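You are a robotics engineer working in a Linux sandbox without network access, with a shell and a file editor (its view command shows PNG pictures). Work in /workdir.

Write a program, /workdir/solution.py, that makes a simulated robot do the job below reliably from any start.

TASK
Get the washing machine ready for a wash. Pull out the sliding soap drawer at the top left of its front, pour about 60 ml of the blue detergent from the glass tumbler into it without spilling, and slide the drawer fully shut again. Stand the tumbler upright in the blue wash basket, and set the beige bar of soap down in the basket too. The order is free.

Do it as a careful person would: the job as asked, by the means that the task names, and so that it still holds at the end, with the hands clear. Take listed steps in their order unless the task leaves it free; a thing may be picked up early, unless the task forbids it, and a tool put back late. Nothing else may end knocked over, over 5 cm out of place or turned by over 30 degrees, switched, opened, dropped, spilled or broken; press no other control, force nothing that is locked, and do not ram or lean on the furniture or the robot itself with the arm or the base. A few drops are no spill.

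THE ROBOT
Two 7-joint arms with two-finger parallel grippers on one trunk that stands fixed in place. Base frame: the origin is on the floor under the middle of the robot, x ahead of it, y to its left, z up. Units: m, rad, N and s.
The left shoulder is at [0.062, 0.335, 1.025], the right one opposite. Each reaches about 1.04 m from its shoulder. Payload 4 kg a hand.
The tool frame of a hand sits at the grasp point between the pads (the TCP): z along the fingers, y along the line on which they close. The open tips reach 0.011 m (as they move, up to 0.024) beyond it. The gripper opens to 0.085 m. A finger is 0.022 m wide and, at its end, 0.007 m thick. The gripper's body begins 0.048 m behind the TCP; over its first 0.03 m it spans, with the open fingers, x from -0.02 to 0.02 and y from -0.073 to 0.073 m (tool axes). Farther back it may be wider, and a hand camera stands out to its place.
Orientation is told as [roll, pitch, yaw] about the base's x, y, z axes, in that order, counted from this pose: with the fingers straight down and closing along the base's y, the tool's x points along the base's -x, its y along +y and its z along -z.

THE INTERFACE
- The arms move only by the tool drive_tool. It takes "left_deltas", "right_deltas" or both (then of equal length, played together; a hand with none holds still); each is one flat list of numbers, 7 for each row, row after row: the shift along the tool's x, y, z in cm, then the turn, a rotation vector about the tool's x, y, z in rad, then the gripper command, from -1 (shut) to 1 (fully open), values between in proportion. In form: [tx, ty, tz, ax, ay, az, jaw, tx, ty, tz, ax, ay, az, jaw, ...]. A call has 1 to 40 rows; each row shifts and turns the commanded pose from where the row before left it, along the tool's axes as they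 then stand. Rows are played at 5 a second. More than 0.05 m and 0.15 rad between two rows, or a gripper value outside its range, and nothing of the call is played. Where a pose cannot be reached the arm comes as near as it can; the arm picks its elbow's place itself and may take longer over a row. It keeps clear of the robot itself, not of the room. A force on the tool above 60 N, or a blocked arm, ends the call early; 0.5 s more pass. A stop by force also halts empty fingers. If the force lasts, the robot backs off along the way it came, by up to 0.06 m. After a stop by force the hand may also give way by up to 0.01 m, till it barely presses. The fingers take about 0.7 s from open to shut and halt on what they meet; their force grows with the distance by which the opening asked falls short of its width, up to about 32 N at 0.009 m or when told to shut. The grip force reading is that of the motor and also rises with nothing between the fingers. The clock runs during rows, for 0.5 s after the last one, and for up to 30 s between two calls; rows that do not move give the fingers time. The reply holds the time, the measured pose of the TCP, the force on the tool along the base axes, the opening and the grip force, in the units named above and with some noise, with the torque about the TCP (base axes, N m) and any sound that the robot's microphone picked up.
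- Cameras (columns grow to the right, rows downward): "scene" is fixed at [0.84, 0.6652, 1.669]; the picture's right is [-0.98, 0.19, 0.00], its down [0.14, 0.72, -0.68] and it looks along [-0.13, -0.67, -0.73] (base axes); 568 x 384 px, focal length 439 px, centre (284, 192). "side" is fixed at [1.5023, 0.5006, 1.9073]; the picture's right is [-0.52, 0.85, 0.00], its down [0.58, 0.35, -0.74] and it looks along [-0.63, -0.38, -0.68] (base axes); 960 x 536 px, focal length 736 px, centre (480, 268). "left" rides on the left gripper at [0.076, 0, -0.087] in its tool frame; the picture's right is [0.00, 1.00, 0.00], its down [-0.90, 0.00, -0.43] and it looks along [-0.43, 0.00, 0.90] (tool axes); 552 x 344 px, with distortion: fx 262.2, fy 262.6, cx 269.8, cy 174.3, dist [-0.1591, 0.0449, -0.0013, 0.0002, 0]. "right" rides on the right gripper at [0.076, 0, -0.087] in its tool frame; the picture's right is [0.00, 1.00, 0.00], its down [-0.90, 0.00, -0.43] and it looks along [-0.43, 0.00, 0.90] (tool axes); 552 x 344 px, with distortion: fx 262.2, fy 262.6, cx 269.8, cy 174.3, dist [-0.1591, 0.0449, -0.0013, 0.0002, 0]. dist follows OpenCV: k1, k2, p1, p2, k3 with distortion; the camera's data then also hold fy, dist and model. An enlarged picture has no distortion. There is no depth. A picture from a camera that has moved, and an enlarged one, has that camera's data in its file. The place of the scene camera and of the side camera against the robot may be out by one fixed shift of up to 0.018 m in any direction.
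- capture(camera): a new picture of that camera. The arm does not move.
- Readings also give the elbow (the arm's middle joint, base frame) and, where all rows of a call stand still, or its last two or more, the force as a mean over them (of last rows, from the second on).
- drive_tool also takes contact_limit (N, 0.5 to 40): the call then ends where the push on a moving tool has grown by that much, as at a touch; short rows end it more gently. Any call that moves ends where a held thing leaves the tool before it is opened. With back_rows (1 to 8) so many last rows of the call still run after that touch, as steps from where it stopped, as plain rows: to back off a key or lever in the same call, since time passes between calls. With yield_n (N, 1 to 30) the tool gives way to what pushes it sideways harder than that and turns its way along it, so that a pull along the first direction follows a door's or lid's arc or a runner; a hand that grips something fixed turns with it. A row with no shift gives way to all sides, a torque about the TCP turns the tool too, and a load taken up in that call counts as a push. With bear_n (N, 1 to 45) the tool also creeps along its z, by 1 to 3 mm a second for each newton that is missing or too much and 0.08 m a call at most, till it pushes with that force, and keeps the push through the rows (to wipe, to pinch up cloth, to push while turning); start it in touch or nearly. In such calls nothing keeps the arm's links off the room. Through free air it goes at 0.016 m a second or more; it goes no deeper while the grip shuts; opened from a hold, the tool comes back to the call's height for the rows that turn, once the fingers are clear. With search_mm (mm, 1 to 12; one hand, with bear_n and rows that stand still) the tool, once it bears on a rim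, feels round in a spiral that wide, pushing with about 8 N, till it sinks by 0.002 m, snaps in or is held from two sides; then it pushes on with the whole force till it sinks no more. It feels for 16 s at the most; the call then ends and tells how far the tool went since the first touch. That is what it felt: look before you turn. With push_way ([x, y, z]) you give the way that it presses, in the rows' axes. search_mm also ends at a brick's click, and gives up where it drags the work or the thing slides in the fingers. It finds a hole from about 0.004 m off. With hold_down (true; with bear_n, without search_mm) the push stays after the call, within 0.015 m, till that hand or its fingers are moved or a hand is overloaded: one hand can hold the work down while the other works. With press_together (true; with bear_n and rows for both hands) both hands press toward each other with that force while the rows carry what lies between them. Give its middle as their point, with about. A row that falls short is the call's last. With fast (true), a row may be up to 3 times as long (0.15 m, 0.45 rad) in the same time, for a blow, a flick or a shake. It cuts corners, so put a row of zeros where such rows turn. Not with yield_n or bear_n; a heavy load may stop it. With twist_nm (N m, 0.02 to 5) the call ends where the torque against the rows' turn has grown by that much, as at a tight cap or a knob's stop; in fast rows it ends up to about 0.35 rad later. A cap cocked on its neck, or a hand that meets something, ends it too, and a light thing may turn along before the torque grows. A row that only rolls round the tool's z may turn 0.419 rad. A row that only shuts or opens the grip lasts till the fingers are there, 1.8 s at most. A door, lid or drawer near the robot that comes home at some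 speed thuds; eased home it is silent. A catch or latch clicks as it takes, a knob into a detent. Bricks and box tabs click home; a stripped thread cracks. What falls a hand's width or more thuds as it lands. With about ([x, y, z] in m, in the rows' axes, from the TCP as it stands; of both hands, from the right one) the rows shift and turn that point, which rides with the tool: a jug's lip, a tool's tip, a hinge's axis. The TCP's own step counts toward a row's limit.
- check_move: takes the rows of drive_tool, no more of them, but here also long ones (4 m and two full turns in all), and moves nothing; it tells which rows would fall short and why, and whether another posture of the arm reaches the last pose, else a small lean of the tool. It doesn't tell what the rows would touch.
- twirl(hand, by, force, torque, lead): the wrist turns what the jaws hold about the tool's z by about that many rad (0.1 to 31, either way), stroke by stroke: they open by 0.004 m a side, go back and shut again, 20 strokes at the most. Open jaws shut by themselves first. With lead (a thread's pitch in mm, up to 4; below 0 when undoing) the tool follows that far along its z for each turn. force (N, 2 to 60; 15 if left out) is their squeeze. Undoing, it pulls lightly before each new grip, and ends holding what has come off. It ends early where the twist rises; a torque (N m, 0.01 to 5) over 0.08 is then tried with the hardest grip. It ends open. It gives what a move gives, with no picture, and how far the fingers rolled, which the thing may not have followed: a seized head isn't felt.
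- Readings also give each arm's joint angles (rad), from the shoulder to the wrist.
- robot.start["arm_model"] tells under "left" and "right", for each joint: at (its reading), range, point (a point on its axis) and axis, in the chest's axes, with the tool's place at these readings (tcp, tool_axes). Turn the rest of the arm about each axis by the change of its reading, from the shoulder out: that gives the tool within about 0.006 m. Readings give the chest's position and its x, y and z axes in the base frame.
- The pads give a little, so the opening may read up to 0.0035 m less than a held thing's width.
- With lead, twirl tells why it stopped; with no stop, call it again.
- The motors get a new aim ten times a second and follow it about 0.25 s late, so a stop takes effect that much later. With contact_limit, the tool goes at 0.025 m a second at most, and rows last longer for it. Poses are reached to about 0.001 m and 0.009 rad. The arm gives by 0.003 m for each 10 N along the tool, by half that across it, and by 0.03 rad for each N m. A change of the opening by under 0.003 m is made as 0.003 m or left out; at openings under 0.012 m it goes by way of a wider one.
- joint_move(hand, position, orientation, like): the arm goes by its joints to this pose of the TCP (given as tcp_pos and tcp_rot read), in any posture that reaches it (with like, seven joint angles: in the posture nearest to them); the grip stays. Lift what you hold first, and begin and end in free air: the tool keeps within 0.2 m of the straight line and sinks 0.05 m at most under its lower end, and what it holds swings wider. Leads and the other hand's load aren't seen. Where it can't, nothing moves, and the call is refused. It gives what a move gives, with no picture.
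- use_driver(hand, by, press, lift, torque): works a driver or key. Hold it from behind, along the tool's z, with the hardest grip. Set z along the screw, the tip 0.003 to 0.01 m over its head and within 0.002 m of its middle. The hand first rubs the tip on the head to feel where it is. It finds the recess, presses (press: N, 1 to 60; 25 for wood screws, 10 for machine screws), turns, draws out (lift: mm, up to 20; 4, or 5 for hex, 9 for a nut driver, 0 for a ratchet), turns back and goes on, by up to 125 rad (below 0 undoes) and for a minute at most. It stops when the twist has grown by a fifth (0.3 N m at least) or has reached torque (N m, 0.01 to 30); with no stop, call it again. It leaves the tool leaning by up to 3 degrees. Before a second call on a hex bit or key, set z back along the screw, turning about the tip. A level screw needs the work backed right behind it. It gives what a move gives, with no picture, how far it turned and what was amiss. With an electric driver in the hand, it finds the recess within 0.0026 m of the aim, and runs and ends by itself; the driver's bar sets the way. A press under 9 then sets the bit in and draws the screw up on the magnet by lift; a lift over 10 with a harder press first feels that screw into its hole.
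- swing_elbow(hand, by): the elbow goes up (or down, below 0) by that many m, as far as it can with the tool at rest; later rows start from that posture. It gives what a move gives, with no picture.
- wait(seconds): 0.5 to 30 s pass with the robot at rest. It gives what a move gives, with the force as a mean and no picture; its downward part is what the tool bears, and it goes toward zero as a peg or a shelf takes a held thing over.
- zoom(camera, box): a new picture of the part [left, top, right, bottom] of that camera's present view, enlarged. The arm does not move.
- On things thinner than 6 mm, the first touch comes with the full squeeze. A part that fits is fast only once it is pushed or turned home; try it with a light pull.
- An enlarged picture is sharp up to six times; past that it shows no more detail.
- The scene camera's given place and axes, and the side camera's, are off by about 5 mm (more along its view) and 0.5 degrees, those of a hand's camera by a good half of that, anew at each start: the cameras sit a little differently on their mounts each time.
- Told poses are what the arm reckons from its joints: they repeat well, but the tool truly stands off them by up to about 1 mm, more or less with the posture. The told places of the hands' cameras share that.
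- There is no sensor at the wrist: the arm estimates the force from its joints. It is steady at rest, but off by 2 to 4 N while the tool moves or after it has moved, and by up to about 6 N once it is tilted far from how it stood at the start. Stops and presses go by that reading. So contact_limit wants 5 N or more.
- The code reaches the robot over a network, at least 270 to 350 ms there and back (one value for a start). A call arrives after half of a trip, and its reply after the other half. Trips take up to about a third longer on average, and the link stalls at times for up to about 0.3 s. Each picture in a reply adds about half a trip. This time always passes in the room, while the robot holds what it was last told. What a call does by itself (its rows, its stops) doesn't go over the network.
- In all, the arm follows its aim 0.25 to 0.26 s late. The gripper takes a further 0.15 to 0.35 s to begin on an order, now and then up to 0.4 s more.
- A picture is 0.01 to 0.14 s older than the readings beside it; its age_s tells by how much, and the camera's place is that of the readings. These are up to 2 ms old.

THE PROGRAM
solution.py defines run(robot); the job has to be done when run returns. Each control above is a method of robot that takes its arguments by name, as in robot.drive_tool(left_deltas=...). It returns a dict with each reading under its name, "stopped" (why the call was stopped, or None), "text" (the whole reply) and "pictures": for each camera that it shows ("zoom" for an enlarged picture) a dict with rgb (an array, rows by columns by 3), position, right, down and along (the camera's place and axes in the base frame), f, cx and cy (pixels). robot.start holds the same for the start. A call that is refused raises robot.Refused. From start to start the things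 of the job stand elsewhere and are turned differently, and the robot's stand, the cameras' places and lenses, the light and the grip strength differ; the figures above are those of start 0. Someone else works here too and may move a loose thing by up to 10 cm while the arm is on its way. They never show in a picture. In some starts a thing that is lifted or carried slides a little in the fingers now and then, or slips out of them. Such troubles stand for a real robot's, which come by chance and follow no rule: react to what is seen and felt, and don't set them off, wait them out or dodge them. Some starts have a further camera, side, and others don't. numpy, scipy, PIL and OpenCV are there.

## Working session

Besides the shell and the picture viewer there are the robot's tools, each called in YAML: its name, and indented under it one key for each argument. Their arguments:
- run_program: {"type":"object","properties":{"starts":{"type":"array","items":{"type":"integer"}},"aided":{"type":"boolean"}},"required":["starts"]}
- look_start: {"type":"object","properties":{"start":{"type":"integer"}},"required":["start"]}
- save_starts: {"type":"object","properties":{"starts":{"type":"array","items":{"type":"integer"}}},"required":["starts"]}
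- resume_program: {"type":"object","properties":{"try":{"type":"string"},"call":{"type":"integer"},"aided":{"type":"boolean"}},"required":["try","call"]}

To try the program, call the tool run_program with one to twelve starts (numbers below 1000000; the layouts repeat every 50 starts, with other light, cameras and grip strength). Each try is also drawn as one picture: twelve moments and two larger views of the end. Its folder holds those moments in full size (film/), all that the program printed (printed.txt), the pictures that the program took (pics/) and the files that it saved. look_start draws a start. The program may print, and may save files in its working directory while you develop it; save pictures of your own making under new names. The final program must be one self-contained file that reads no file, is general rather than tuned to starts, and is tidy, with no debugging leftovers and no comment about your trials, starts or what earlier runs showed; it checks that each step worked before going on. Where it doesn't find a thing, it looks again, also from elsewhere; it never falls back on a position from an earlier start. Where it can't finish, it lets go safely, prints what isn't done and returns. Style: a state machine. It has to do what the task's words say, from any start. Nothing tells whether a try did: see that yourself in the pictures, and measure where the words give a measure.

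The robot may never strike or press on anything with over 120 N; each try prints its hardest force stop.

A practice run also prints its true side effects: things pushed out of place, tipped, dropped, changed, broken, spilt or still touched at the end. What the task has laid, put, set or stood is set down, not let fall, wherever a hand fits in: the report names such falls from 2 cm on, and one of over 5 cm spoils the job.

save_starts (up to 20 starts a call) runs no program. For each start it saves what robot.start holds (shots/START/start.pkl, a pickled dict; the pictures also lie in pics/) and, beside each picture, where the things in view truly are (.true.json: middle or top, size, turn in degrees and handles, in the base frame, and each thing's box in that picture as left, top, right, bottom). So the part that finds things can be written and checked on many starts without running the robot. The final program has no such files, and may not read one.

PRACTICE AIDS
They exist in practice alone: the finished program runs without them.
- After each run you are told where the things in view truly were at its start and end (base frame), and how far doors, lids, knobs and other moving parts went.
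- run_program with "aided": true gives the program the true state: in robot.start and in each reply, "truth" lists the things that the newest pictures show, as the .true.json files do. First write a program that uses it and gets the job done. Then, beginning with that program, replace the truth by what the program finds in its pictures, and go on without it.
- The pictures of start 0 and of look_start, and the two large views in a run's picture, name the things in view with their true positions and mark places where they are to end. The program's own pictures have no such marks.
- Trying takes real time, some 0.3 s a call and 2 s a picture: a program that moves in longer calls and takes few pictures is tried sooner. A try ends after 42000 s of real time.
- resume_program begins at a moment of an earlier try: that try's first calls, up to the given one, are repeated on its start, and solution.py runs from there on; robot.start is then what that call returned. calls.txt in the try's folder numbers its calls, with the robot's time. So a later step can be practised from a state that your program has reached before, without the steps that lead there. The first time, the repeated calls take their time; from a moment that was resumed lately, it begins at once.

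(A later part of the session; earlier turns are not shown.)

```bash
cd /workdir; cat src/p0_head.py src/p1_arm.py
```

```text
"""Get the washing machine ready for a wash.

A state machine (class Job) finds the machine and the things on its top, sets the soap
down in the basket, pulls the soap drawer out, pours the dose into the main compartment,
gauges what is left in the tumbler, shuts the drawer and stands the tumbler in the basket.

Poses are 4 x 4 matrices in the base frame, often in batches.  The machine's frame lies
on the floor under the middle of the shut handle's face: x into the machine, y to the left.
Loose things have their frame in the middle of their underside.
"""
import itertools
from collections import Counter
from types import SimpleNamespace

import cv2
import numpy as np
from scipy.ndimage import map_coordinates
from scipy.optimize import brentq
from scipy.spatial.transform import Rotation

HANDS = ("left", "right")
DEG = np.pi / 180

# The machine, in its own frame.
TOP = 0.85
TOP_X, TOP_Y = (0.024, 0.575), (-0.488, 0.110)
HANDLE_Z, HANDLE_HEIGHT = 0.7535, 0.024
DRAWER_TOP, DRAWER_BOX_X = 0.825, 0.049
MAIN_COMPARTMENT_Y = 0.042

# The loose things.
SOAP = (0.085, 0.055, 0.040)
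BASKET_RIM, BASKET_BASE = (0.171, 0.131), (0.152, 0.113)    # half sizes
BASKET_HEIGHT, BASKET_FLOOR, BASKET_CORNER, BASKET_TUBE = 0.114, 0.004, 0.05, 0.005
GLASS_HEIGHT, GLASS_FLOOR, GLASS_WALL = 0.09, 0.006, 0.002
GLASS_RADII = (0.026, 0.0325)                               # outside, at foot and rim
RIM_RADIUS = 0.0308                                         # of the dark ring as which the rim shows

DOSE_ML, DOSE_SLACK_ML = 60.0, 6.0
LIP_HEAD = 0.0033       # detergent stops running while it still stands this far over the lip

# The hand.
FULL_GAP = 0.085
WRIST_TO_TCP = 0.3095
ROW_S = 0.2


class Trouble(Exception):
    """A step did not work; the state machine decides how to go on."""


# --------------------------------------------------------------------------- geometry

def shift(x=0.0, y=0.0, z=0.0):
    x, y, z = np.broadcast_arrays(x, y, z)
    pose = np.tile(np.eye(4), x.shape + (1, 1))
    pose[..., 0, 3], pose[..., 1, 3], pose[..., 2, 3] = x, y, z
    return pose


def turn(axis, angle):
    angle = np.asarray(angle, float)
    i, j = {"x": (1, 2), "y": (2, 0), "z": (0, 1)}[axis]
    pose = np.tile(np.eye(4), angle.shape + (1, 1))
    pose[..., i, i] = pose[..., j, j] = np.cos(angle)
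    pose[..., j, i], pose[..., i, j] = np.sin(angle), -np.sin(angle)
    return pose


def planar(x, y, yaw=0.0, z=0.0):
    return shift(x, y, z) @ turn("z", yaw)


def pointing(heading, dip):
    """Tool turn with the fingers along a heading, dipped below level, the camera on top."""
    level = np.array([[0, 0, 1, 0], [0, -1, 0, 0], [1, 0, 0, 0], [0, 0, 0, 1.0]])
    return turn("z", heading) @ turn("y", dip) @ level


def inv(pose):
    return np.linalg.inv(pose)


def place_of(pose):
    return pose[..., :3, 3]


def yaw_of(pose):
    return np.arctan2(pose[..., 1, 0], pose[..., 0, 0])


def bearing(origin, target):
    return np.arctan2(target[..., 1] - origin[..., 1], target[..., 0] - origin[..., 0])


def apply(pose, points):
    """Points (..., n, 3) carried by poses (..., 4, 4)."""
    return np.asarray(points) @ np.swapaxes(pose[..., :3, :3], -1, -2) + pose[..., None, :3, 3]


def norm(vectors):
    return np.linalg.norm(vectors, axis=-1)


def unit(vectors):
    return vectors / norm(vectors)[..., None]


def wrap(angle):
    return (angle + np.pi) % (2 * np.pi) - np.pi


def rotvec(matrix):
    flat = Rotation.from_matrix(matrix.reshape(-1, 3, 3)).as_rotvec()
    return flat.reshape(matrix.shape[:-1])


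def apart(a, b):
    """Distance and angle between poses."""
    cos = ((a[..., :3, :3] * b[..., :3, :3]).sum((-1, -2)) - 1) / 2
    return norm(place_of(a) - place_of(b)), np.arccos(np.clip(cos, -1, 1))


def blend(a, b, shares):
    """Poses (..., len(shares), 4, 4) on the straight way from a to b."""
    shares = np.asarray(shares)[:, None]
    spin = rotvec(np.swapaxes(a[..., :3, :3], -1, -2) @ b[..., :3, :3])[..., None, :] * shares
    way = shift(z=np.zeros(spin.shape[:-1]))
    part = Rotation.from_rotvec(spin.reshape(-1, 3)).as_matrix().reshape(spin.shape + (3,))
    way[..., :3, :3] = a[..., None, :3, :3] @ part
    way[..., :3, 3] = place_of(a)[..., None, :] + (place_of(b) - place_of(a))[..., None, :] * shares
    return way


def sequence(*poses):
    """Key poses (n, k, 4, 4) from k batches of poses."""
    return np.stack(np.broadcast_arrays(*(np.reshape(p, (-1, 4, 4)) for p in poses)), axis=1)


def options(**choices):
    """Every combination of the given choices, as arrays by name."""
    mesh = np.meshgrid(*choices.values(), indexing="ij")
    return SimpleNamespace(**{name: m.ravel() for name, m in zip(choices, mesh)})


def shortfall(value, wanted):
    return np.clip(1 - value / wanted, 0, None) ** 2


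# --------------------------------------------------------------------------- arms and room

class Arm:
    """Kinematics of one arm, for batches of postures."""

    def __init__(self, model, chest):
        self.at = np.array(model["at"])
        self.low, self.high = np.array(model["range"]).T
        self.points = np.array(model["point"]) + chest
        self.axes = unit(np.array(model["axis"]))
        self.tool = shift(*(np.array(model["tcp"]) + chest))
        self.tool[:3, :3] = Rotation.from_matrix(np.array(model["tool_axes"]).T).as_matrix()
        tool, points, axes = self.forward(np.zeros((1, 7)))
        self.signs = np.sign(axes[0].sum(1))
        self.straight_tool = tool[0, :3, :3]
        self.shoulder = np.array([*points[0, 0, :2], points[0, 1, 2]])
        self.upper, self.fore = np.diff(points[0, [1, 3, 5], 2])

    def forward(self, q):
        """Tool poses, and a point and the axis of every joint."""
        rot, offset = np.tile(np.eye(3), (len(q), 1, 1)), np.zeros((len(q), 3))
        points, axes = [], []
        for point, axis, angle in zip(self.points, self.axes, (q - self.at).T[..., None, None]):
            points.append(rot @ point + offset)
            axes.append(rot @ axis)
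            k = np.cross(np.eye(3), axis)
            rot = rot @ (np.eye(3) + np.sin(angle) * k + (1 - np.cos(angle)) * (k @ k))
            offset = points[-1] - rot @ point
        moved = shift(*offset.T)
        moved[:, :3, :3] = rot
        return moved @ self.tool, np.stack(points, 1), np.stack(axes, 1)

    def pursue(self, q, target, rounds):
        """Least joint motion towards the target poses, which is how the arm itself moves."""
        for _ in range(rounds):
            tool, points, axes = self.forward(q)
            jac = np.concatenate([np.cross(axes, place_of(tool)[:, None] - points), 0.3 * axes], 2)
            spin = np.cross(tool[:, :3, :3], target[..., :3, :3], axis=-2).sum(-1) / 2
            miss = np.concatenate([place_of(target) - place_of(tool), 0.3 * spin], 1)
            gram = jac.transpose(0, 2, 1) @ jac + 2e-5 * np.eye(6)
            q = q + np.clip((jac @ np.linalg.solve(gram, miss[..., None]))[..., 0], -0.4, 0.4)
        return q

    def stretch(self, poses):
        """Distance from the shoulder to the wrist."""
        return norm(place_of(poses) - WRIST_TO_TCP * poses[..., :3, 2] - self.shoulder)

    def postures(self, poses, swivel, flip):
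        """Joint angles for poses, the elbow swung from its top place, the wrist either way."""
        line = place_of(poses) - WRIST_TO_TCP * poses[:, :3, 2] - self.shoulder
        span = np.clip(norm(line), 0.2, self.upper + self.fore - 1e-3)
        side = unit(np.cross([0, 0, 1.0], line))
        out = (np.cos(swivel)[:, None] * np.cross(unit(line), side) + np.sin(swivel)[:, None] * side)
        cos = (self.upper ** 2 + span ** 2 - self.fore ** 2) / (2 * self.upper * span)
        upper = cos[:, None] * unit(line) + np.sqrt(1 - cos ** 2)[:, None] * out
        hinge = np.cross(out, unit(line))
        elbow = np.stack([np.cross(hinge, upper), hinge, upper], -1)
        bend = np.arccos((span ** 2 - self.upper ** 2 - self.fore ** 2) / (2 * self.upper * self.fore))
        forearm = elbow @ turn("y", bend)[:, :3, :3]
        wrist = forearm.transpose(0, 2, 1) @ poses[:, :3, :3] @ self.straight_tool.T

        def angles(rot, sign):
            return [np.arctan2(sign * rot[:, 1, 2], sign * rot[:, 0, 2]),
                    sign * np.arccos(np.clip(rot[:, 2, 2], -1, 1)),
                    np.arctan2(sign * rot[:, 2, 1], -sign * rot[:, 2, 0])]

        ahead = np.where((upper * line)[:, :2].sum(1) >= 0, 1, -1)
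        q = np.stack(angles(elbow, ahead) + [bend] + angles(wrist, flip), 1) * self.signs
        return self.pursue(q, poses, 4)

    def joint_room(self, q):
        return np.minimum(q - self.low, self.high - q).min(-1)

    @staticmethod
    def links(points):
        """Middles of spheres along the upper arm and the forearm."""
        shoulder, elbow, wrist = (points[..., i, None, :] for i in (1, 3, 5))
        upper = shoulder + (elbow - shoulder) * np.array([[0.52], [0.68], [0.84], [1.0]])
        return np.concatenate([upper, elbow + (wrist - elbow) * np.arange(1, 6)[:, None] / 6], -2)


def tip_reach(gap):
    """How far the finger tips stand out beyond the TCP."""
    return 0.024 - 0.013 * (gap / FULL_GAP) ** 2.6


def hand_spheres(gap, held_gap=None):
    """The hand as spheres in the tool frame: x, y, z, radius, wanted clearance."""
    tip = tip_reach(gap if held_gap is None else held_gap)
    spheres = [(0, 0, -0.31, 0.052, 0.04), (0, 0, -0.27, 0.044, 0.03), (0, 0, -0.09, 0.03, 0.02),
               (-0.043, 0, -0.091, 0.02, 0.02), (-0.043, 0, -0.109, 0.02, 0.02),
               (0.08, 0, -0.097, 0.024, 0.02)]
    spheres += [(0, 0, z, 0.039, 0.02) for z in np.linspace(-0.24, -0.12, 6)]
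    for s in (-1, 1):
        spheres += [(0.055, s * 0.026, -0.148, 0.026, 0.02), (0, s * 0.015, -0.07, 0.024, 0.02),
                    (0, s * (0.038 + 0.22 * gap), -0.078, 0.021, 0.02),
                    (0, s * (gap / 2 + 0.014), tip - 0.055, 0.021, 0.015),
                    (0, s * (gap / 2 + 0.005), tip - 0.026, 0.013, 0.01)]
        spheres += [(x, s * (gap / 2 + 0.004), tip - 0.006, 0.0075, 0.008) for x in (-0.005, 0.005)]
    return np.array(spheres)


def behind_the_tips(spheres):
    return spheres[spheres[:, 2] < -0.03]


def box_distance(points, low, high):
    out = np.maximum(np.subtract(low, points), points - high)
    return norm(np.maximum(out, 0)) + np.minimum(out.max(-1), 0)


class World:
    """What is known of the room and the things, and how far points are from them."""

    # Keep-out boxes (low corner, high corner) in the machine's frame.
    ROOM = [((TOP_X[0], TOP_Y[0], 0), (TOP_X[1], TOP_Y[1], TOP)),       # the machine
            ((-0.008, -0.215, 0.75), (0.03, -0.16, 0.805)),             # its dial
            ((-0.035, -0.43, 0), (0.03, 0.05, 0.675)),                  # its door
            ((0.58, -2, 0), (2, 2, 3)),                                 # the wall
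            ((0.27, -2, 1.39), (1, 0.02, 3)),                           # the wall cupboard
            ((0.22, 0.22, 0.85), (1, 2, 3)),                            # heater and taps
            ((-0.03, 0.16, 0), (1, 2, 0.89)),                           # the sink
            ((0.03, -2, 0), (1, -0.5, 0.85)),                           # the side table
            ((0.08, -2, 0), (1, -0.74, 1.05))]                          # what stands on it
    # The robot's own beam, column, mast and arm bases, and all behind it, in the base frame.
    BODY = [((-0.11, -0.5, 0.65), (0.175, 0.5, 0.75)), ((-0.12, -0.12, 0), (0.12, 0.12, 0.7)),
            ((-0.1, -0.04, 0), (-0.02, 0.04, 2)), ((-2, -2, 0), (-0.2, 2, 3)),
            ((0.01, 0.275, 0), (0.11, 0.385, 1.07)), ((0.01, -0.385, 0), (0.11, -0.275, 1.07))]

    def __init__(self):
        self.machine = self.basket = self.soap = self.glass = None
        self.soap_size = SOAP
        self.drawer_out = 0.0

    def basket_distance(self, points):
        local = apply(inv(self.basket), points)
        up = np.clip(local[..., 2:] / BASKET_HEIGHT, 0, 1)
        half = np.add(BASKET_BASE, up * np.subtract(BASKET_RIM, BASKET_BASE)) - 0.005
        out = np.abs(local[..., :2]) - half + BASKET_CORNER
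        wall = norm(np.maximum(out, 0)) + np.minimum(out.max(-1), 0) - BASKET_CORNER
        wall_distance = np.hypot(wall, np.maximum(local[..., 2] - BASKET_HEIGHT + 0.004, 0)) - 0.005
        return wall_distance, wall

    def in_basket(self, pose):
        return self.basket is not None and self.basket_distance(place_of(pose)[None])[1][0] < 0

    def ground(self, pose):
        """The height of what a thing at this place stands on."""
        return TOP + BASKET_FLOOR * self.in_basket(pose)

    def things_distance(self, points, skip=()):
        near = np.full(points.shape[:-1], 1.0)
        if self.basket is not None:
            near = np.minimum(near, self.basket_distance(points)[0])
        if self.soap is not None and "soap" not in skip:
            x, y, z = self.soap_size
            local = apply(inv(self.soap), points)
            near = np.minimum(near, box_distance(local, (-x / 2, -y / 2, 0), (x / 2, y / 2, z)))
        if self.glass is not None and "glass" not in skip:
            local = points - place_of(self.glass)
            out = np.stack([norm(local[..., :2]) - GLASS_RADII[1], local[..., 2] - GLASS_HEIGHT], -1)
            near = np.minimum(near, norm(np.maximum(out, 0)) + np.minimum(out.max(-1), 0))
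        return near

    def distance(self, points, skip=()):
        room = list(self.ROOM)
        if "drawer" not in skip:
            room += [((TOP_X[0] - self.drawer_out, -0.107, 0.725), (0.03, 0.107, DRAWER_TOP)),
                     ((-self.drawer_out, -0.063, 0.74), (0.03, 0.063, 0.767))]
        near = self.things_distance(points, skip).ravel()
        flat = points.reshape(-1, 3)
        for boxes, local in ((room, apply(inv(self.machine), flat)), (self.BODY, flat)):
            for low, high in boxes:
                close = np.flatnonzero(((local > np.subtract(low, 0.12)) & (local < np.add(high, 0.12))).all(1))
                near[close] = np.minimum(near[close], box_distance(local[close], low, high))
        return near.reshape(points.shape[:-1])


# --------------------------------------------------------------------------- moving

class Mover:
    """Plans motions of the arms within their joints' ranges and clear of the room, and plays them."""

    DOWN = np.diag([-1.0, 1.0, -1.0])       # the tool's axes at orientation [0, 0, 0]
    LINK_RADIUS = 0.058

    def __init__(self, robot, world):
        self.robot, self.world, self.reading = robot, world, robot.start
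        chest = np.array(robot.start["chest position"])
        self.arms = {hand: Arm(robot.start["arm_model"][hand], chest) for hand in HANDS}
        self.aim = {hand: self.pose(hand) for hand in HANDS}
        self.jaw = {hand: 1.0 for hand in HANDS}
        self.rest = {}      # the posture in which each arm waits while the other works
        self.random = np.random.default_rng(0)

    def pose(self, hand):
        pose = shift(*self.reading[hand + "_tcp_pos"])
        pose[:3, :3] = Rotation.from_euler("xyz", self.reading[hand + "_tcp_rot"]).as_matrix() @ self.DOWN
        return pose

    def joints(self, hand):
        return np.array(self.reading[hand + "_joint angles"])

    def gap(self, hand):
        return self.reading[hand + "_finger_gap"]

    def force(self, hand):
        return np.array(self.reading[hand + "_contact_force"])

    # ---- costs: infinite where a motion is not possible, near zero where it has room to spare

    @staticmethod
    def crowding(clear, wanted):
        """Cost of the clearances (n, steps, spheres)."""
        least = clear.min(1)
        cost = shortfall(least, wanted)
        return np.where((least < 0.2 * wanted).any(1), np.inf, 3 * cost.max(1) + 0.3 * cost.sum(1))

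    def other_arm_distance(self, hand, points):
        other = HANDS[hand == "left"]
        tool, joints, _ = self.arms[other].forward(self.rest.get(other, self.joints(other))[None])
        near = np.full(points.shape[:-1], 1.0)
        for a, b, radius in ((joints[0, 1], joints[0, 3], 0.07), (joints[0, 3], joints[0, 5], 0.07),
                             (joints[0, 5], place_of(tool[0]), 0.1)):
            share = np.clip((points - a) @ (b - a) / ((b - a) @ (b - a)), 0, 1)
            near = np.minimum(near, norm(points - a - share[..., None] * (b - a)) - radius)
        return near

    def hand_cost(self, poses, spheres, skip=()):
        points = apply(poses, spheres[:, :3])
        return self.crowding(self.world.distance(points, skip) - spheres[:, 3], spheres[:, 4])

    def reach_cost(self, hand, poses):
        arm = self.arms[hand]
        stretch = arm.stretch(poses)
        spare = arm.upper + arm.fore - stretch.max(1)
        cost = 3 * shortfall(spare, 0.04) + 2 * shortfall(stretch.min(1) - 0.25, 0.1)
        return np.where((spare < 0.003) | (stretch.min(1) < 0.26), np.inf, cost)

    def arm_clearances(self, hand, q, spheres):
        """For postures (n, steps, 7): the tool poses, the links' clearances, the hand's from the other arm."""
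        arm = self.arms[hand]
        tool, joints, _ = arm.forward(q.reshape(-1, 7))
        tool = tool.reshape(q.shape[:2] + (4, 4))
        links = arm.links(joints).reshape(q.shape[:2] + (-1, 3))
        clear = np.minimum(self.world.distance(links), self.other_arm_distance(hand, links)) - self.LINK_RADIUS
        return tool, clear, self.other_arm_distance(hand, apply(tool, spheres[:, :3])) - spheres[:, 3]

    def posture_cost(self, hand, q, spheres):
        """Cost of sequences of postures, and their tool poses."""
        tool, links, hands = self.arm_clearances(hand, q, spheres)
        room = self.arms[hand].joint_room(q).min(1)
        cost = self.crowding(links, 0.05) + self.crowding(hands, 0.06) + 4 * shortfall(room, 0.45)
        return np.where(room < 0.08, np.inf, cost), tool

    # ---- planning

    def plan(self, keys, cost, spheres, hands=HANDS, skip=(), from_here=False, load=None):
        """The best of the options keys (n, k, 4, 4): which hand, which option, which first posture.

        cost: one for each option, or for each hand and option.
        from_here: the hand goes on from where it is; else it may first travel to any posture.
        load: the spheres of a held thing, in the tool frame.
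        """
        costs = dict(zip(hands, np.broadcast_to(cost, (len(hands), len(keys)))))
        ranked = []
        for hand in hands:
            total = costs[hand] + self.reach_cost(hand, keys)
            fit = np.flatnonzero(np.isfinite(total))
            fit = fit[np.argsort(total[fit])[:2500]]
            if len(fit):
                total[fit] += self.hand_cost(keys[fit], spheres, skip)
                ranked += [(total[i], hand, i) for i in fit if np.isfinite(total[i])]
        ranked.sort()
        size, found, first = 150 if from_here else 20, [], 0
        for stride in (1, 1, 1, 2, 2, 3, 4, 6, 8, 12, 16, 24, 32):
            batch, first = ranked[first:first + size * stride:stride], first + size * stride
            if not batch or found and min(f[0] for f in found) < batch[0][0] + 0.1 + 0.1 * stride:
                break
            for hand in hands:
                picks = np.array([i for _, h, i in batch if h == hand], int)
                if len(picks):
                    found += self.rehearse(hand, keys, picks, costs[hand], spheres, skip, from_here, load)
        for total, hand, index, q in sorted(found, key=lambda f: f[0])[:12:2]:
            way = None if from_here else self.way_to(hand, q)
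            if from_here or way is not None:
                return SimpleNamespace(hand=hand, index=index, keys=keys[index], way=way, cost=total)
        raise Trouble("no clear way for the arm")

    def rate(self, hand, keys, spheres, skip):
        """The cost of each of a few options for this hand."""
        costs = np.full(len(keys), np.inf)
        for total, _, index, _ in self.rehearse(hand, keys, np.arange(len(keys)), np.zeros(len(keys)), spheres, skip):
            costs[index] = min(costs[index], total)
        return costs

    def rehearse(self, hand, keys, picks, cost, spheres, skip, from_here=False, load=None):
        """Follow the picked options as the arm would; gives (cost, hand, option, first posture)."""
        arm, keys = self.arms[hand], keys[picks]
        if from_here:
            keys = np.concatenate([np.broadcast_to(self.aim[hand], keys[:, :1].shape), keys], 1)
        path = [keys[:, :1]]
        for a, b in zip(keys.swapaxes(0, 1), keys.swapaxes(0, 1)[1:]):
            far, angle = apart(a, b)
            steps = int(max(far.max() / 0.025, angle.max() / 0.12)) + 1
            path.append(blend(a, b, np.arange(1, steps + 1) / steps))
        path = np.concatenate(path, 1)
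        ahead = path[:, 1:] if from_here else path
        base = cost[picks] + self.hand_cost(ahead, spheres, skip) + self.reach_cost(hand, ahead)
        if load is not None:
            clear = self.world.things_distance(apply(ahead, load[:, :3]), skip) - load[:, 3]
            base += self.crowding(clear, load[:, 4])
        usable = np.flatnonzero(np.isfinite(base))
        if not len(usable):
            return []
        if from_here:
            which, q = usable, np.tile(self.joints(hand), (len(usable), 1))
        else:
            o = options(which=usable, swivel=np.arange(-75, 76, 25) * DEG, flip=(1, -1))
            which, q = o.which, arm.postures(path[o.which, 0], o.swivel, o.flip)
        postures = []
        for targets in path[which].swapaxes(0, 1):
            q = arm.pursue(q, targets, 2)
            postures.append(q)
        postures = np.stack(postures, 1)
        total, tool = self.posture_cost(hand, postures[:, 1:] if from_here else postures, spheres)
        far, angle = apart(tool, ahead[which])
        total += base[which] + np.where((far + 0.3 * angle).max(1) > 0.004, np.inf, 0)
        if path.shape[1] > 1:
            far, angle = apart(path[which, 1:], path[which, :-1])
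            haste = np.abs(np.diff(postures, axis=1)).max(2) / (far / 0.3 + angle + 0.02)
            total += 0.1 * np.clip(haste.max(1) - 2, 0, None) ** 2
        if not from_here:
            change = np.abs(postures[:, 0] - self.joints(hand))
            total += 0.03 * change.sum(1) + 0.15 * o.swivel ** 2
        return [(t, hand, picks[w], p[0]) for t, w, p in zip(total, which, postures) if np.isfinite(t)]

    def way_to(self, hand, goal):
        """Postures to pass on the way to a goal posture, or None: straight, else bent round what is in the way."""
        arm, start, spheres = self.arms[hand], self.joints(hand), hand_spheres(FULL_GAP)
        weights = np.array([np.interp(np.linspace(0, 3, 49), range(4), knot) for knot in np.eye(4)]).T

        def judge(vias):
            q = weights[:, :1] * start + weights[:, 1:3] @ vias + weights[:, 3:] * goal
            tool, links, hands = self.arm_clearances(hand, q, spheres)
            room = self.world.distance(apply(tool, spheres[:, :3])) - spheres[:, 3]
            clear = np.concatenate([links, hands, room], 2)
            needed = 0.05
            for end in (0, -1):
                gone = apart(tool, tool[:, [end]])[0][..., None]
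                needed = np.minimum(needed, 0.7 * clear[:, [end]].min(2, keepdims=True) - 0.002 + 0.15 * gone)
            lack = np.clip(needed - clear, 0, None).max(2)
            return lack.max(1) < 0.003, 20 * lack.sum(1) + 0.2 * norm(np.diff(q, axis=1)).sum(1)

        straight = start + (goal - start) * np.array([[1 / 3], [2 / 3]])
        if judge(straight[None])[0][0]:
            return [goal]
        for spread in (0.25, 0.5, 0.8):
            vias, best = straight[None], None
            for round_ in range(7):
                noise = self.random.standard_normal((60, 2, 7)) + self.random.standard_normal((60, 1, 7))
                tried = vias[np.arange(60) % len(vias)] + 0.7 * spread * 0.8 ** round_ * noise
                vias = np.concatenate([vias, np.clip(tried, arm.low + 0.25, arm.high - 0.25)])
                clear, cost = judge(vias)
                best = vias[np.where(clear, cost, np.inf).argmin()] if clear.any() else best
                vias = vias[np.argsort(cost)[:5]]
                if best is not None and round_ >= 2:
                    return [*best, goal]
        return None

    # ---- acting

    def travel(self, hand, way):
        """Go by the joints, in hops so short that the tool keeps near their straight lines."""
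        arm = self.arms[hand]
        for goal in way:
            start = self.joints(hand)
            postures = start + (goal - start) * np.linspace(0, 1, 25)[:, None]
            tools = arm.forward(postures)[0]
            first = 0
            while first < 24:
                for last in range(24, first, -1):
                    line = np.linspace(place_of(tools[first]), place_of(tools[last]), last - first + 1)
                    if norm(line - place_of(tools[first:last + 1])).max() < 0.04:
                        break
                self.hop(hand, tools[last], postures[last])
                first = last

    def hop(self, hand, pose, posture):
        rot = pose[:3, :3] @ self.DOWN
        yaw = np.arctan2(rot[1, 0], rot[0, 0])
        rest = turn("z", -yaw)[:3, :3] @ rot
        angles = [np.arctan2(-rest[1, 2], rest[1, 1]), np.arctan2(-rest[2, 0], rest[0, 0]), yaw]
        try:
            self.reading = self.robot.joint_move(hand=hand, position=place_of(pose).tolist(),
                                                 orientation=[float(a) for a in angles],
                                                 like=posture.tolist())
        except self.robot.Refused as refusal:
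            raise Trouble(f"a move by the joints was refused ({refusal})")
        self.aim[hand] = pose
        self.settle(hand)
        if self.reading["stopped"]:
            raise Trouble(self.reading["stopped"])

    def settle(self, hand):
        """Take the measured pose for the commanded one where the two have parted."""
        far, angle = apart(self.aim[hand], self.pose(hand))
        if self.reading["stopped"] or far > 0.002 or angle > 0.014:
            self.aim[hand] = self.pose(hand)
        return far, angle

    def drive(self, hand, keys, speed=0.12, spin=0.5, **feel):
        """Go straight through key poses, easing in and out.  Gives whether a touch ended the move."""
        poses = [self.aim[hand]]
        for key in np.reshape(keys, (-1, 4, 4)):
            far, angle = apart(poses[-1], key)
            steps = int(max(far / speed, angle / spin) / ROW_S) + 1
            poses += list(blend(poses[-1], key, np.arange(1, steps + 1) / steps))
        while len(poses) > 1:
            part, poses = poses[:39], poses[min(38, len(poses) - 1):]
            part.insert(1, blend(part[0], part[1], [0.35])[0])
            part.insert(-1, blend(part[-2], part[-1], [0.65])[0])
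            steps = inv(np.array(part[:-1])) @ np.array(part[1:])
            rows = np.column_stack([100 * place_of(steps), rotvec(steps[:, :3, :3]),
                                    np.full(len(steps), self.jaw[hand])])
            self.reading = self.robot.drive_tool(**{hand + "_deltas": rows.ravel().tolist()}, **feel)
            self.aim[hand] = part[-1]
            far, angle = self.settle(hand)
            stopped = self.reading["stopped"]
            if stopped and "contact_limit" in feel and "as much as was asked" in stopped:
                return True
            if stopped:
                raise Trouble(stopped)
            if far > 0.012 or angle > 0.07:
                raise Trouble("the arm fell short of its aim")
        return False

    def set_gap(self, hand, gap):
        """Open or shut the fingers; gives the opening that they reach."""
        self.jaw[hand] = float(np.clip(2 * gap / FULL_GAP - 1, -1, 1))
        self.reading = self.robot.drive_tool(**{hand + "_deltas": [0.0] * 6 + [self.jaw[hand]]})
        return self.gap(hand)

    def wait(self, seconds):
        self.reading = self.robot.wait(seconds=seconds)
```

```bash
cd /workdir; cat src/p4_job.py
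```

```text
# --------------------------------------------------------------------------- the job

class Job:
    """The state machine.  Each state is a method that gives the name of the next state."""

    GOALS = {"soap": "the soap is not in the basket",
             "dose": "the dose of detergent is not in the drawer",
             "drawer": "the drawer is not shut",
             "glass": "the tumbler does not stand in the basket"}
    PATIENCE = 5        # troubles after which a goal is given up
    MOVED = 0.012       # a thing that is found this far from its place needs a new plan

    def __init__(self, robot):
        self.robot, self.world = robot, World()
        self.mover = Mover(robot, self.world)
        self.ways = Ways(self.mover, self.world)
        self.camera = {hand: inv(self.mover.pose(hand)) @ Picture(robot.start["pictures"][hand]).pose
                       for hand in HANDS}
        self.hand = None        # the hand that is away from its rest
        self.held = None        # name, grip and finger gap of the thing in that hand
        self.way_out = []       # poses through which that hand gets clear
        self.lost = set()       # things that have to be looked for again
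        self.stowed = set()
        self.full_ml = self.left_ml = None
        self.gauged, self.pours, self.handle_felt = True, [], False
        self.goal, self.troubles = "survey", Counter()

    def run(self):
        state = "survey"
        while state != "end":
            try:
                state = getattr(self, state)()
            except (Trouble, self.robot.Refused) as trouble:
                print(f"{state}: {trouble}")
                self.troubles[self.goal] += 1
                state = "recover" if self.troubles[self.goal] < self.PATIENCE + 3 else "give_up"
        for goal, lack in self.GOALS.items():
            if not self.reached(goal):
                print("Not done:", lack)

    def reached(self, goal):
        if goal == "dose":
            return self.full_ml is not None and self.full_ml - self.left_ml > DOSE_ML - DOSE_SLACK_ML
        return not self.world.drawer_out if goal == "drawer" else goal in self.stowed

    # ---- states: finding the way

    def survey(self):
        """Find the machine from afar, take the arms aside, and measure its top from above."""
        pictures = [Picture(data) for data in self.robot.start["pictures"].values()]
        if self.troubles["survey"]:
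            pictures = [self.picture(camera) for camera in self.robot.start["pictures"]]
        rough = find_machine_roughly(pictures)
        if rough is None:
            raise Trouble("the machine is not to be seen")
        self.world.machine = rough
        for hand in HANDS:
            if hand not in self.mover.rest:
                plan = self.mover.plan(*self.ways.rest(hand), hand_spheres(FULL_GAP), (hand,))
                self.mover.travel(hand, plan.way)
                self.mover.rest[hand] = plan.way[-1]
        front = apply(rough, [(x, y, TOP) for x in (-0.02, 0.25) for y in (TOP_Y[0] - 0.03, TOP_Y[1] + 0.03)])
        self.world.machine = self.search("machine", front, (0.45, 0.38), (80, 70, 60),
                                         lambda picture: find_machine(picture, rough))
        self.lost = {"basket", "soap", "glass"}
        return "find_things"

    def find_things(self):
        """Look for what has no known place, from here and then from elsewhere."""
        for name in ("basket", "soap", "glass"):
            if name not in self.lost or self.troubles[name] >= self.PATIENCE:
                continue
            if not (self.hand and self.find(name, self.picture(self.hand))):
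                corners = [(x, y, TOP + 0.05) for x in (0.08, 0.5) for y in (TOP_Y[0] + 0.05, TOP_Y[1])]
                self.search(name, apply(self.world.machine, corners), (0.55, 0.45), (60, 50, 70),
                            lambda picture: self.find(name, picture) or None)
        return "choose"

    def choose(self):
        """Take up the first goal that is neither reached nor given up."""
        for self.goal in self.GOALS:
            if not self.reached(self.goal) and self.troubles[self.goal] < self.PATIENCE:
                break
        else:
            self.goal = "finish"
        if self.goal == "dose" and self.gauged and not self.world.drawer_out:
            return "open_drawer"
        return {"soap": "take_soap", "dose": "take_glass_to_pour" if self.gauged else "gauge_from_afar",
                "drawer": "shut_drawer", "glass": "take_glass", "finish": "finish"}[self.goal]

    def finish(self):
        self.park()
        return "end"

    def recover(self):
        """Put down what is held, get clear, and look at the things anew."""
        if self.goal == "survey" and not self.lost:
            return "survey" if self.troubles["survey"] < self.PATIENCE else "give_up"
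        if self.held:
            self.get_clear()
            self.put_aside()
        if self.hand:
            self.mover.set_gap(self.hand, FULL_GAP if self.goal in ("soap", "glass") else max(self.mover.gap(self.hand) + 0.025, 0.055))
            self.get_clear()
        self.lost |= {"basket", "soap", "glass"} - self.stowed
        return "find_things"

    def give_up(self):
        """Lower a held thing till it stands, let go and leave."""
        try:
            if self.held:
                self.mover.drive(self.hand, shift(z=-0.2) @ self.mover.aim[self.hand], speed=0.02, contact_limit=6)
                self.way_out = [shift(z=0.15) @ self.mover.aim[self.hand]]
            if self.hand:
                self.mover.set_gap(self.hand, FULL_GAP)
                self.held = None
                self.get_clear()
                self.park()
        except (Trouble, self.robot.Refused) as trouble:
            print(f"give_up: {trouble}")
        return "end"

    # ---- states: soap and tumbler into the basket

    def take_soap(self):
        self.take("soap", self.ways.soap_move, BASKET_HEIGHT + 0.025)
        return "stow"

    def take_glass(self):
        self.take("glass", self.ways.glass_move, BASKET_HEIGHT + 0.025)
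        return "stow"

    def stow(self):
        """Set the held thing down in the basket, and see that it is there."""
        name, hand = self.held.name, self.hand
        drop_off = self.ways.soap_drop_off if name == "soap" else self.ways.glass_drop_off
        for _ in range(4):
            plan = self.plan_carry(*drop_off(hand, self.held.grip))
            self.carry(plan.keys[0])
            if self.look_again("basket") < 0.005 and not self.check_grip():
                break
        else:
            raise Trouble("the basket or the held thing keeps moving")
        self.way_out = [plan.keys[0]]
        setattr(self.world, name, self.set_down(plan.keys[1]))
        self.way_out.insert(0, shift(z=0.02) @ self.mover.aim[hand])
        self.get_clear()
        self.look_again(name)
        if not self.world.in_basket(getattr(self.world, name)):
            raise Trouble(f"the {name} is not in the basket")
        self.stowed.add(name)
        return "choose"

    # ---- states: the drawer

    def open_drawer(self):
        """Feel for the handle, pinch it and pull."""
        keys, cost, o = self.ways.drawer_pull()
        plan = self.mover.plan(keys, cost, behind_the_tips(hand_spheres(0.055)), skip=("drawer",))
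        self.go(plan, 0.055 if self.handle_felt else 0.0)
        high, before, grip, pulled, off, clear = inv(self.world.machine) @ plan.keys
        self.way_out = [plan.keys[1], plan.keys[0]]
        self.reach(before)
        if not self.handle_felt:
            self.world.machine = self.world.machine @ shift(self.push_handle(before, 0.015, 6))
            self.handle_felt = True
            self.reach(before)
            self.mover.set_gap(self.hand, 0.055)
        if self.reach(grip, contact_limit=10):
            raise Trouble("the fingers met something before the handle")
        if not 0.015 < self.mover.set_gap(self.hand, 0.0) < 0.04:
            raise Trouble("the fingers missed the handle")
        self.world.drawer_out = o.out[plan.index]
        self.way_out = [self.world.machine @ off, self.world.machine @ clear]
        self.reach(pulled, speed=0.05)
        if self.mover.gap(self.hand) < 0.015:
            raise Trouble("the handle slipped from the fingers")
        self.mover.set_gap(self.hand, 0.055)
        self.get_clear()
        return "choose"

    def shut_drawer(self):
        """Ease the drawer home with the finger tips, till it stops where it stood at first."""
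        keys, cost, _ = self.ways.drawer_push()
        plan = self.mover.plan(keys, cost, behind_the_tips(hand_spheres(0.0)), skip=("drawer",))
        self.go(plan, 0.0)
        before = inv(self.world.machine) @ plan.keys[1]
        self.way_out = [plan.keys[1], plan.keys[0]]
        self.reach(before)
        for force in (18, 28, 40):
            if self.push_handle(before, 0.012, force) > -0.002:
                break
        else:
            raise Trouble("the drawer does not go home")
        self.world.drawer_out = 0.0
        self.way_out = list(plan.keys[3:])
        self.get_clear()
        return "choose"

    def push_handle(self, tool, beyond, force):
        """Push along the drawer's run till the force is felt; gives the x at which the tips then stand."""
        touched = False
        for x, speed in ((-0.015, 0.025), (beyond, 0.008)):
            if not touched and x > self.tips_x():
                touched = self.reach(with_tips_at(x, tool, 0.0), speed=speed, contact_limit=force)
        if not touched:
            raise Trouble("the finger tips did not meet the handle")
        return self.tips_x()

    def tips_x(self):
        return tips_x(inv(self.world.machine) @ self.mover.pose(self.hand), 0.0)

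    def reach(self, pose, **how):
        """Drive to a pose in the machine's frame."""
        return self.mover.drive(self.hand, self.world.machine @ pose, **how)

    # ---- states: pouring

    def take_glass_to_pour(self):
        tilt = 75 * DEG if self.full_ml is None else self.tilt()
        self.take("glass", lambda: self.ways.pour_move(tilt), 0.025, gauge=self.full_ml is None)
        return "pour"

    def tilt(self):
        """The tilt that leaves a dose less than there was, allowing for how the last pour went."""
        wanted = self.full_ml - DOSE_ML
        if not self.pours:
            return tilt_to_keep(wanted)
        return self.pours[-1] + min(tilt_to_keep(wanted) - tilt_to_keep(self.left_ml), 12 * DEG)

    def pour(self):
        """Tilt the tumbler about its lip, let it run till it stops, and right it again."""
        tilt, brim = self.tilt(), tilt_to_keep(self.left_ml, 0.0)
        keys, cost, o = self.ways.pour_from_here(self.hand, self.held.grip, tilt)
        plan = self.plan_carry(keys, cost)

        def tilted(first, last):
            angles = np.linspace(first, last, int(abs(last - first) / (4 * DEG)) + 2)[1:]
            return self.ways.pouring(o.heading[plan.index], o.azimuth[plan.index], angles) @ self.held.grip

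        self.carry(plan.keys[0])
        self.check_grip()
        dry = max(min(brim, tilt) - 10 * DEG, 0.0)
        self.way_out = list(tilted(dry, 0.0))
        self.carry(tilted(0.0, dry), spin=15 * DEG)
        self.check_grip()
        self.gauged = False
        self.pours.append(tilt)
        self.way_out = list(tilted(tilt, 0.0))
        for first, last in itertools.pairwise(np.linspace(dry, tilt, 4)):
            self.carry(tilted(first, last), spin=5 * DEG)
            self.check_grip()
        self.mover.wait(8)
        self.carry(tilted(tilt, dry), spin=12 * DEG)
        self.mover.wait(1)
        self.carry(tilted(dry, 0.0), spin=20 * DEG)
        self.way_out = []
        return "gauge"

    def gauge(self):
        """Stand the tumbler on the machine and read what is left in it."""
        self.put_aside()
        self.read_level()
        return "choose"

    def gauge_from_afar(self):
        points = apply(self.world.glass, [(0, 0, 0), (0, 0, GLASS_HEIGHT)])
        self.search("tumbler", points, (0.25, 0.3), (35, 28, 42), lambda picture: self.find("glass", picture) or None)
        self.read_level()
        return "choose"

    def read_level(self):
        self.look_again("glass")
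        level = find_level(self.close_up(self.hand, self.world.glass), self.world.glass)
        if level is None:
            raise Trouble("the level of the detergent is not to be seen")
        self.left_ml, self.gauged = volume_ml(level), True
        if not self.pours:
            self.full_ml = self.left_ml
        print(f"{self.left_ml:.0f} ml in the tumbler, {self.full_ml - self.left_ml:.0f} ml poured")

    # ---- looking

    def picture(self, camera):
        return Picture(self.robot.capture(camera=camera)["pictures"][camera], self.fingers(camera))

    def fingers(self, camera):
        """Where the fingers of a hand are, as that hand's camera sees them."""
        return (self.mover.pose(camera), self.mover.gap(camera)) if camera in HANDS else None

    def close_up(self, hand, glass):
        """An enlarged picture of the tumbler."""
        view = Picture(self.robot.start["pictures"][hand]).moved_to(self.mover.pose(hand) @ self.camera[hand])
        box = view.box_round(apply(glass, glass_outline()), 0.3)
        return Picture(self.robot.zoom(camera=hand, box=box)["pictures"]["zoom"], self.fingers(hand))

    def find(self, name, picture):
        """Put a thing's place in the world as the picture shows it; gives whether it does."""
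        if name == "basket":
            found = find_basket(picture, self.world)
        elif name == "soap":
            found, size = find_soap(picture, self.world)
            self.world.soap_size = self.world.soap_size if found is None else size
        else:
            found = find_glass(picture, self.world)
        if found is not None:
            setattr(self.world, name, found)
            self.lost.discard(name)
        return found is not None

    def look_again(self, name):
        """Find a thing from where the hand is; gives how far it is from where it was."""
        before = getattr(self.world, name)
        if not any(self.find(name, self.picture(self.hand)) for _ in range(2)):
            self.lost.add(name)
            raise Trouble(f"the {name} is not where it was")
        far, angle = apart(before, getattr(self.world, name))
        return far + angle * {"basket": 0.15, "soap": 0.06, "glass": 0.0}[name]

    def search(self, name, points, distances, elevations, find):
        """Look at the points from one place after the other, till `find` sees what it is after."""
        keys, cost, eyes = self.ways.views(points, distances, elevations, self.camera["left"])
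        for _ in range(3):
            plan = self.mover.plan(keys, cost, hand_spheres(FULL_GAP) + (0, 0, 0, 0.03, 0.03))
            self.go(plan, FULL_GAP)
            found = find(self.picture(self.hand))
            if found is not None:
                return found
            cost = cost + 8 * shortfall(norm(eyes - eyes[plan.index]), 0.35)
        raise Trouble(f"the {name} is not to be found")

    def check_grip(self):
        """See how the tumbler sits in the fingers; gives whether it has slid."""
        if self.held.name != "glass":
            return False
        tool = self.mover.pose(self.hand)
        glass = find_held_glass(self.picture(self.hand), tool, self.held.grip)
        if glass is None:
            return False
        far, angle = apart(inv(glass) @ tool, self.held.grip)
        slid = far > 0.003 or angle > 2.5 * DEG
        if slid:
            self.held.grip = inv(glass) @ tool
        return slid

    # ---- handling

    def go(self, plan, gap):
        """Send the other hand to rest, and this one to the plan's first pose."""
        if self.hand != plan.hand:
            self.park()
        self.hand = plan.hand
        self.mover.travel(plan.hand, plan.way)
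        if abs(self.mover.gap(plan.hand) - gap) > 0.003:
            self.mover.set_gap(plan.hand, gap)

    def park(self):
        if self.hand:
            way = self.mover.way_to(self.hand, self.mover.rest[self.hand])
            if way is None:
                raise Trouble("no clear way back to rest")
            self.mover.travel(self.hand, way)
            self.hand = None

    def get_clear(self):
        way, self.way_out = self.way_out, []
        if way and self.held:
            self.carry(way)
        elif way:
            self.mover.drive(self.hand, way, speed=0.1)

    def take(self, name, move, lift, gauge=False):
        """Come up to a thing, looking on the way whether it is still there; grip and lift it."""
        for _ in range(4):
            width = self.world.soap_size[1] if name == "soap" else 2 * np.mean(GLASS_RADII)
            planned = getattr(self.world, name)
            plan = self.mover.plan(*move(), hand_spheres(FULL_GAP, width), skip=(name,))
            self.go(plan, FULL_GAP)
            off, near, grip = inv(planned) @ plan.keys[:3]
            for step in (None, near, blend(near, grip, [0.35])[0]):
                if step is not None:
                    self.way_out = [getattr(self.world, name) @ key for key in (near, off)]
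                    self.mover.drive(self.hand, getattr(self.world, name) @ step, speed=0.08)
                if self.look_again(name) > self.MOVED:
                    break
                if gauge and step is None:
                    self.read_level()
            else:
                break
            self.get_clear()
        else:
            raise Trouble(f"the {name} keeps moving")
        thing = getattr(self.world, name)
        if self.mover.drive(self.hand, thing @ grip, contact_limit=9):
            raise Trouble(f"the fingers met something on their way round the {name}")
        gap = self.mover.set_gap(self.hand, 0.0)
        if abs(gap - width) > 0.009:
            raise Trouble(f"the fingers missed the {name}")
        if name == "glass":
            grip = turn("z", -np.arctan2(grip[1, 2], grip[0, 2])) @ grip
        self.held, self.way_out = SimpleNamespace(name=name, grip=grip, gap=gap), []
        setattr(self.world, name, None)
        self.carry(shift(z=0.015) @ self.mover.aim[self.hand], speed=0.04)
        self.carry(shift(z=lift - 0.015) @ self.mover.aim[self.hand])
        self.check_grip()

    def load(self):
        spheres = glass_spheres() if self.held.name == "glass" else soap_spheres(self.world.soap_size)
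        return carried(spheres, inv(self.held.grip))

    def plan_carry(self, keys, cost):
        return self.mover.plan(keys, cost, hand_spheres(self.open_gap(), self.held.gap), (self.hand,),
                               from_here=True, load=self.load())

    def open_gap(self):
        return min(self.held.gap + 0.022, FULL_GAP)

    def carry(self, keys, speed=0.08, spin=0.4, **feel):
        """Move the held thing, and notice where it leaves the fingers."""
        try:
            return self.mover.drive(self.hand, keys, speed, spin, **feel)
        finally:
            if self.mover.gap(self.hand) < self.held.gap - 0.012:
                name, self.held = self.held.name, None
                self.way_out = [shift(z=0.06) @ self.mover.aim[self.hand]]
                raise Trouble(f"the {name} has slipped from the fingers")

    def set_down(self, tool):
        """Lower the held thing till it stands, and open the fingers; gives its pose."""
        if self.carry(shift(z=0.015) @ tool, contact_limit=9):
            raise Trouble(f"the {self.held.name} or the hand met something on the way down")
        self.carry(shift(z=-0.003) @ tool, speed=0.008, contact_limit=6)
        pose = self.mover.pose(self.hand) @ inv(self.held.grip)
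        self.mover.set_gap(self.hand, self.open_gap())
        self.held = None
        x, y, _ = place_of(pose)
        return planar(x, y, yaw_of(pose), self.world.ground(pose))

    def put_aside(self):
        """Stand the held thing on a free part of the machine's top."""
        name = self.held.name
        self.check_grip()
        onto, over, down, off = self.plan_carry(*self.ways.set_aside(self.hand, self.held.grip, True)).keys
        self.carry([onto, over])
        self.check_grip()
        self.way_out = [over]
        setattr(self.world, name, self.set_down(down))
        self.way_out = [self.mover.aim[self.hand] @ shift(z=-0.06), off]
        self.get_clear()


def run(robot):
    Job(robot).run()
```

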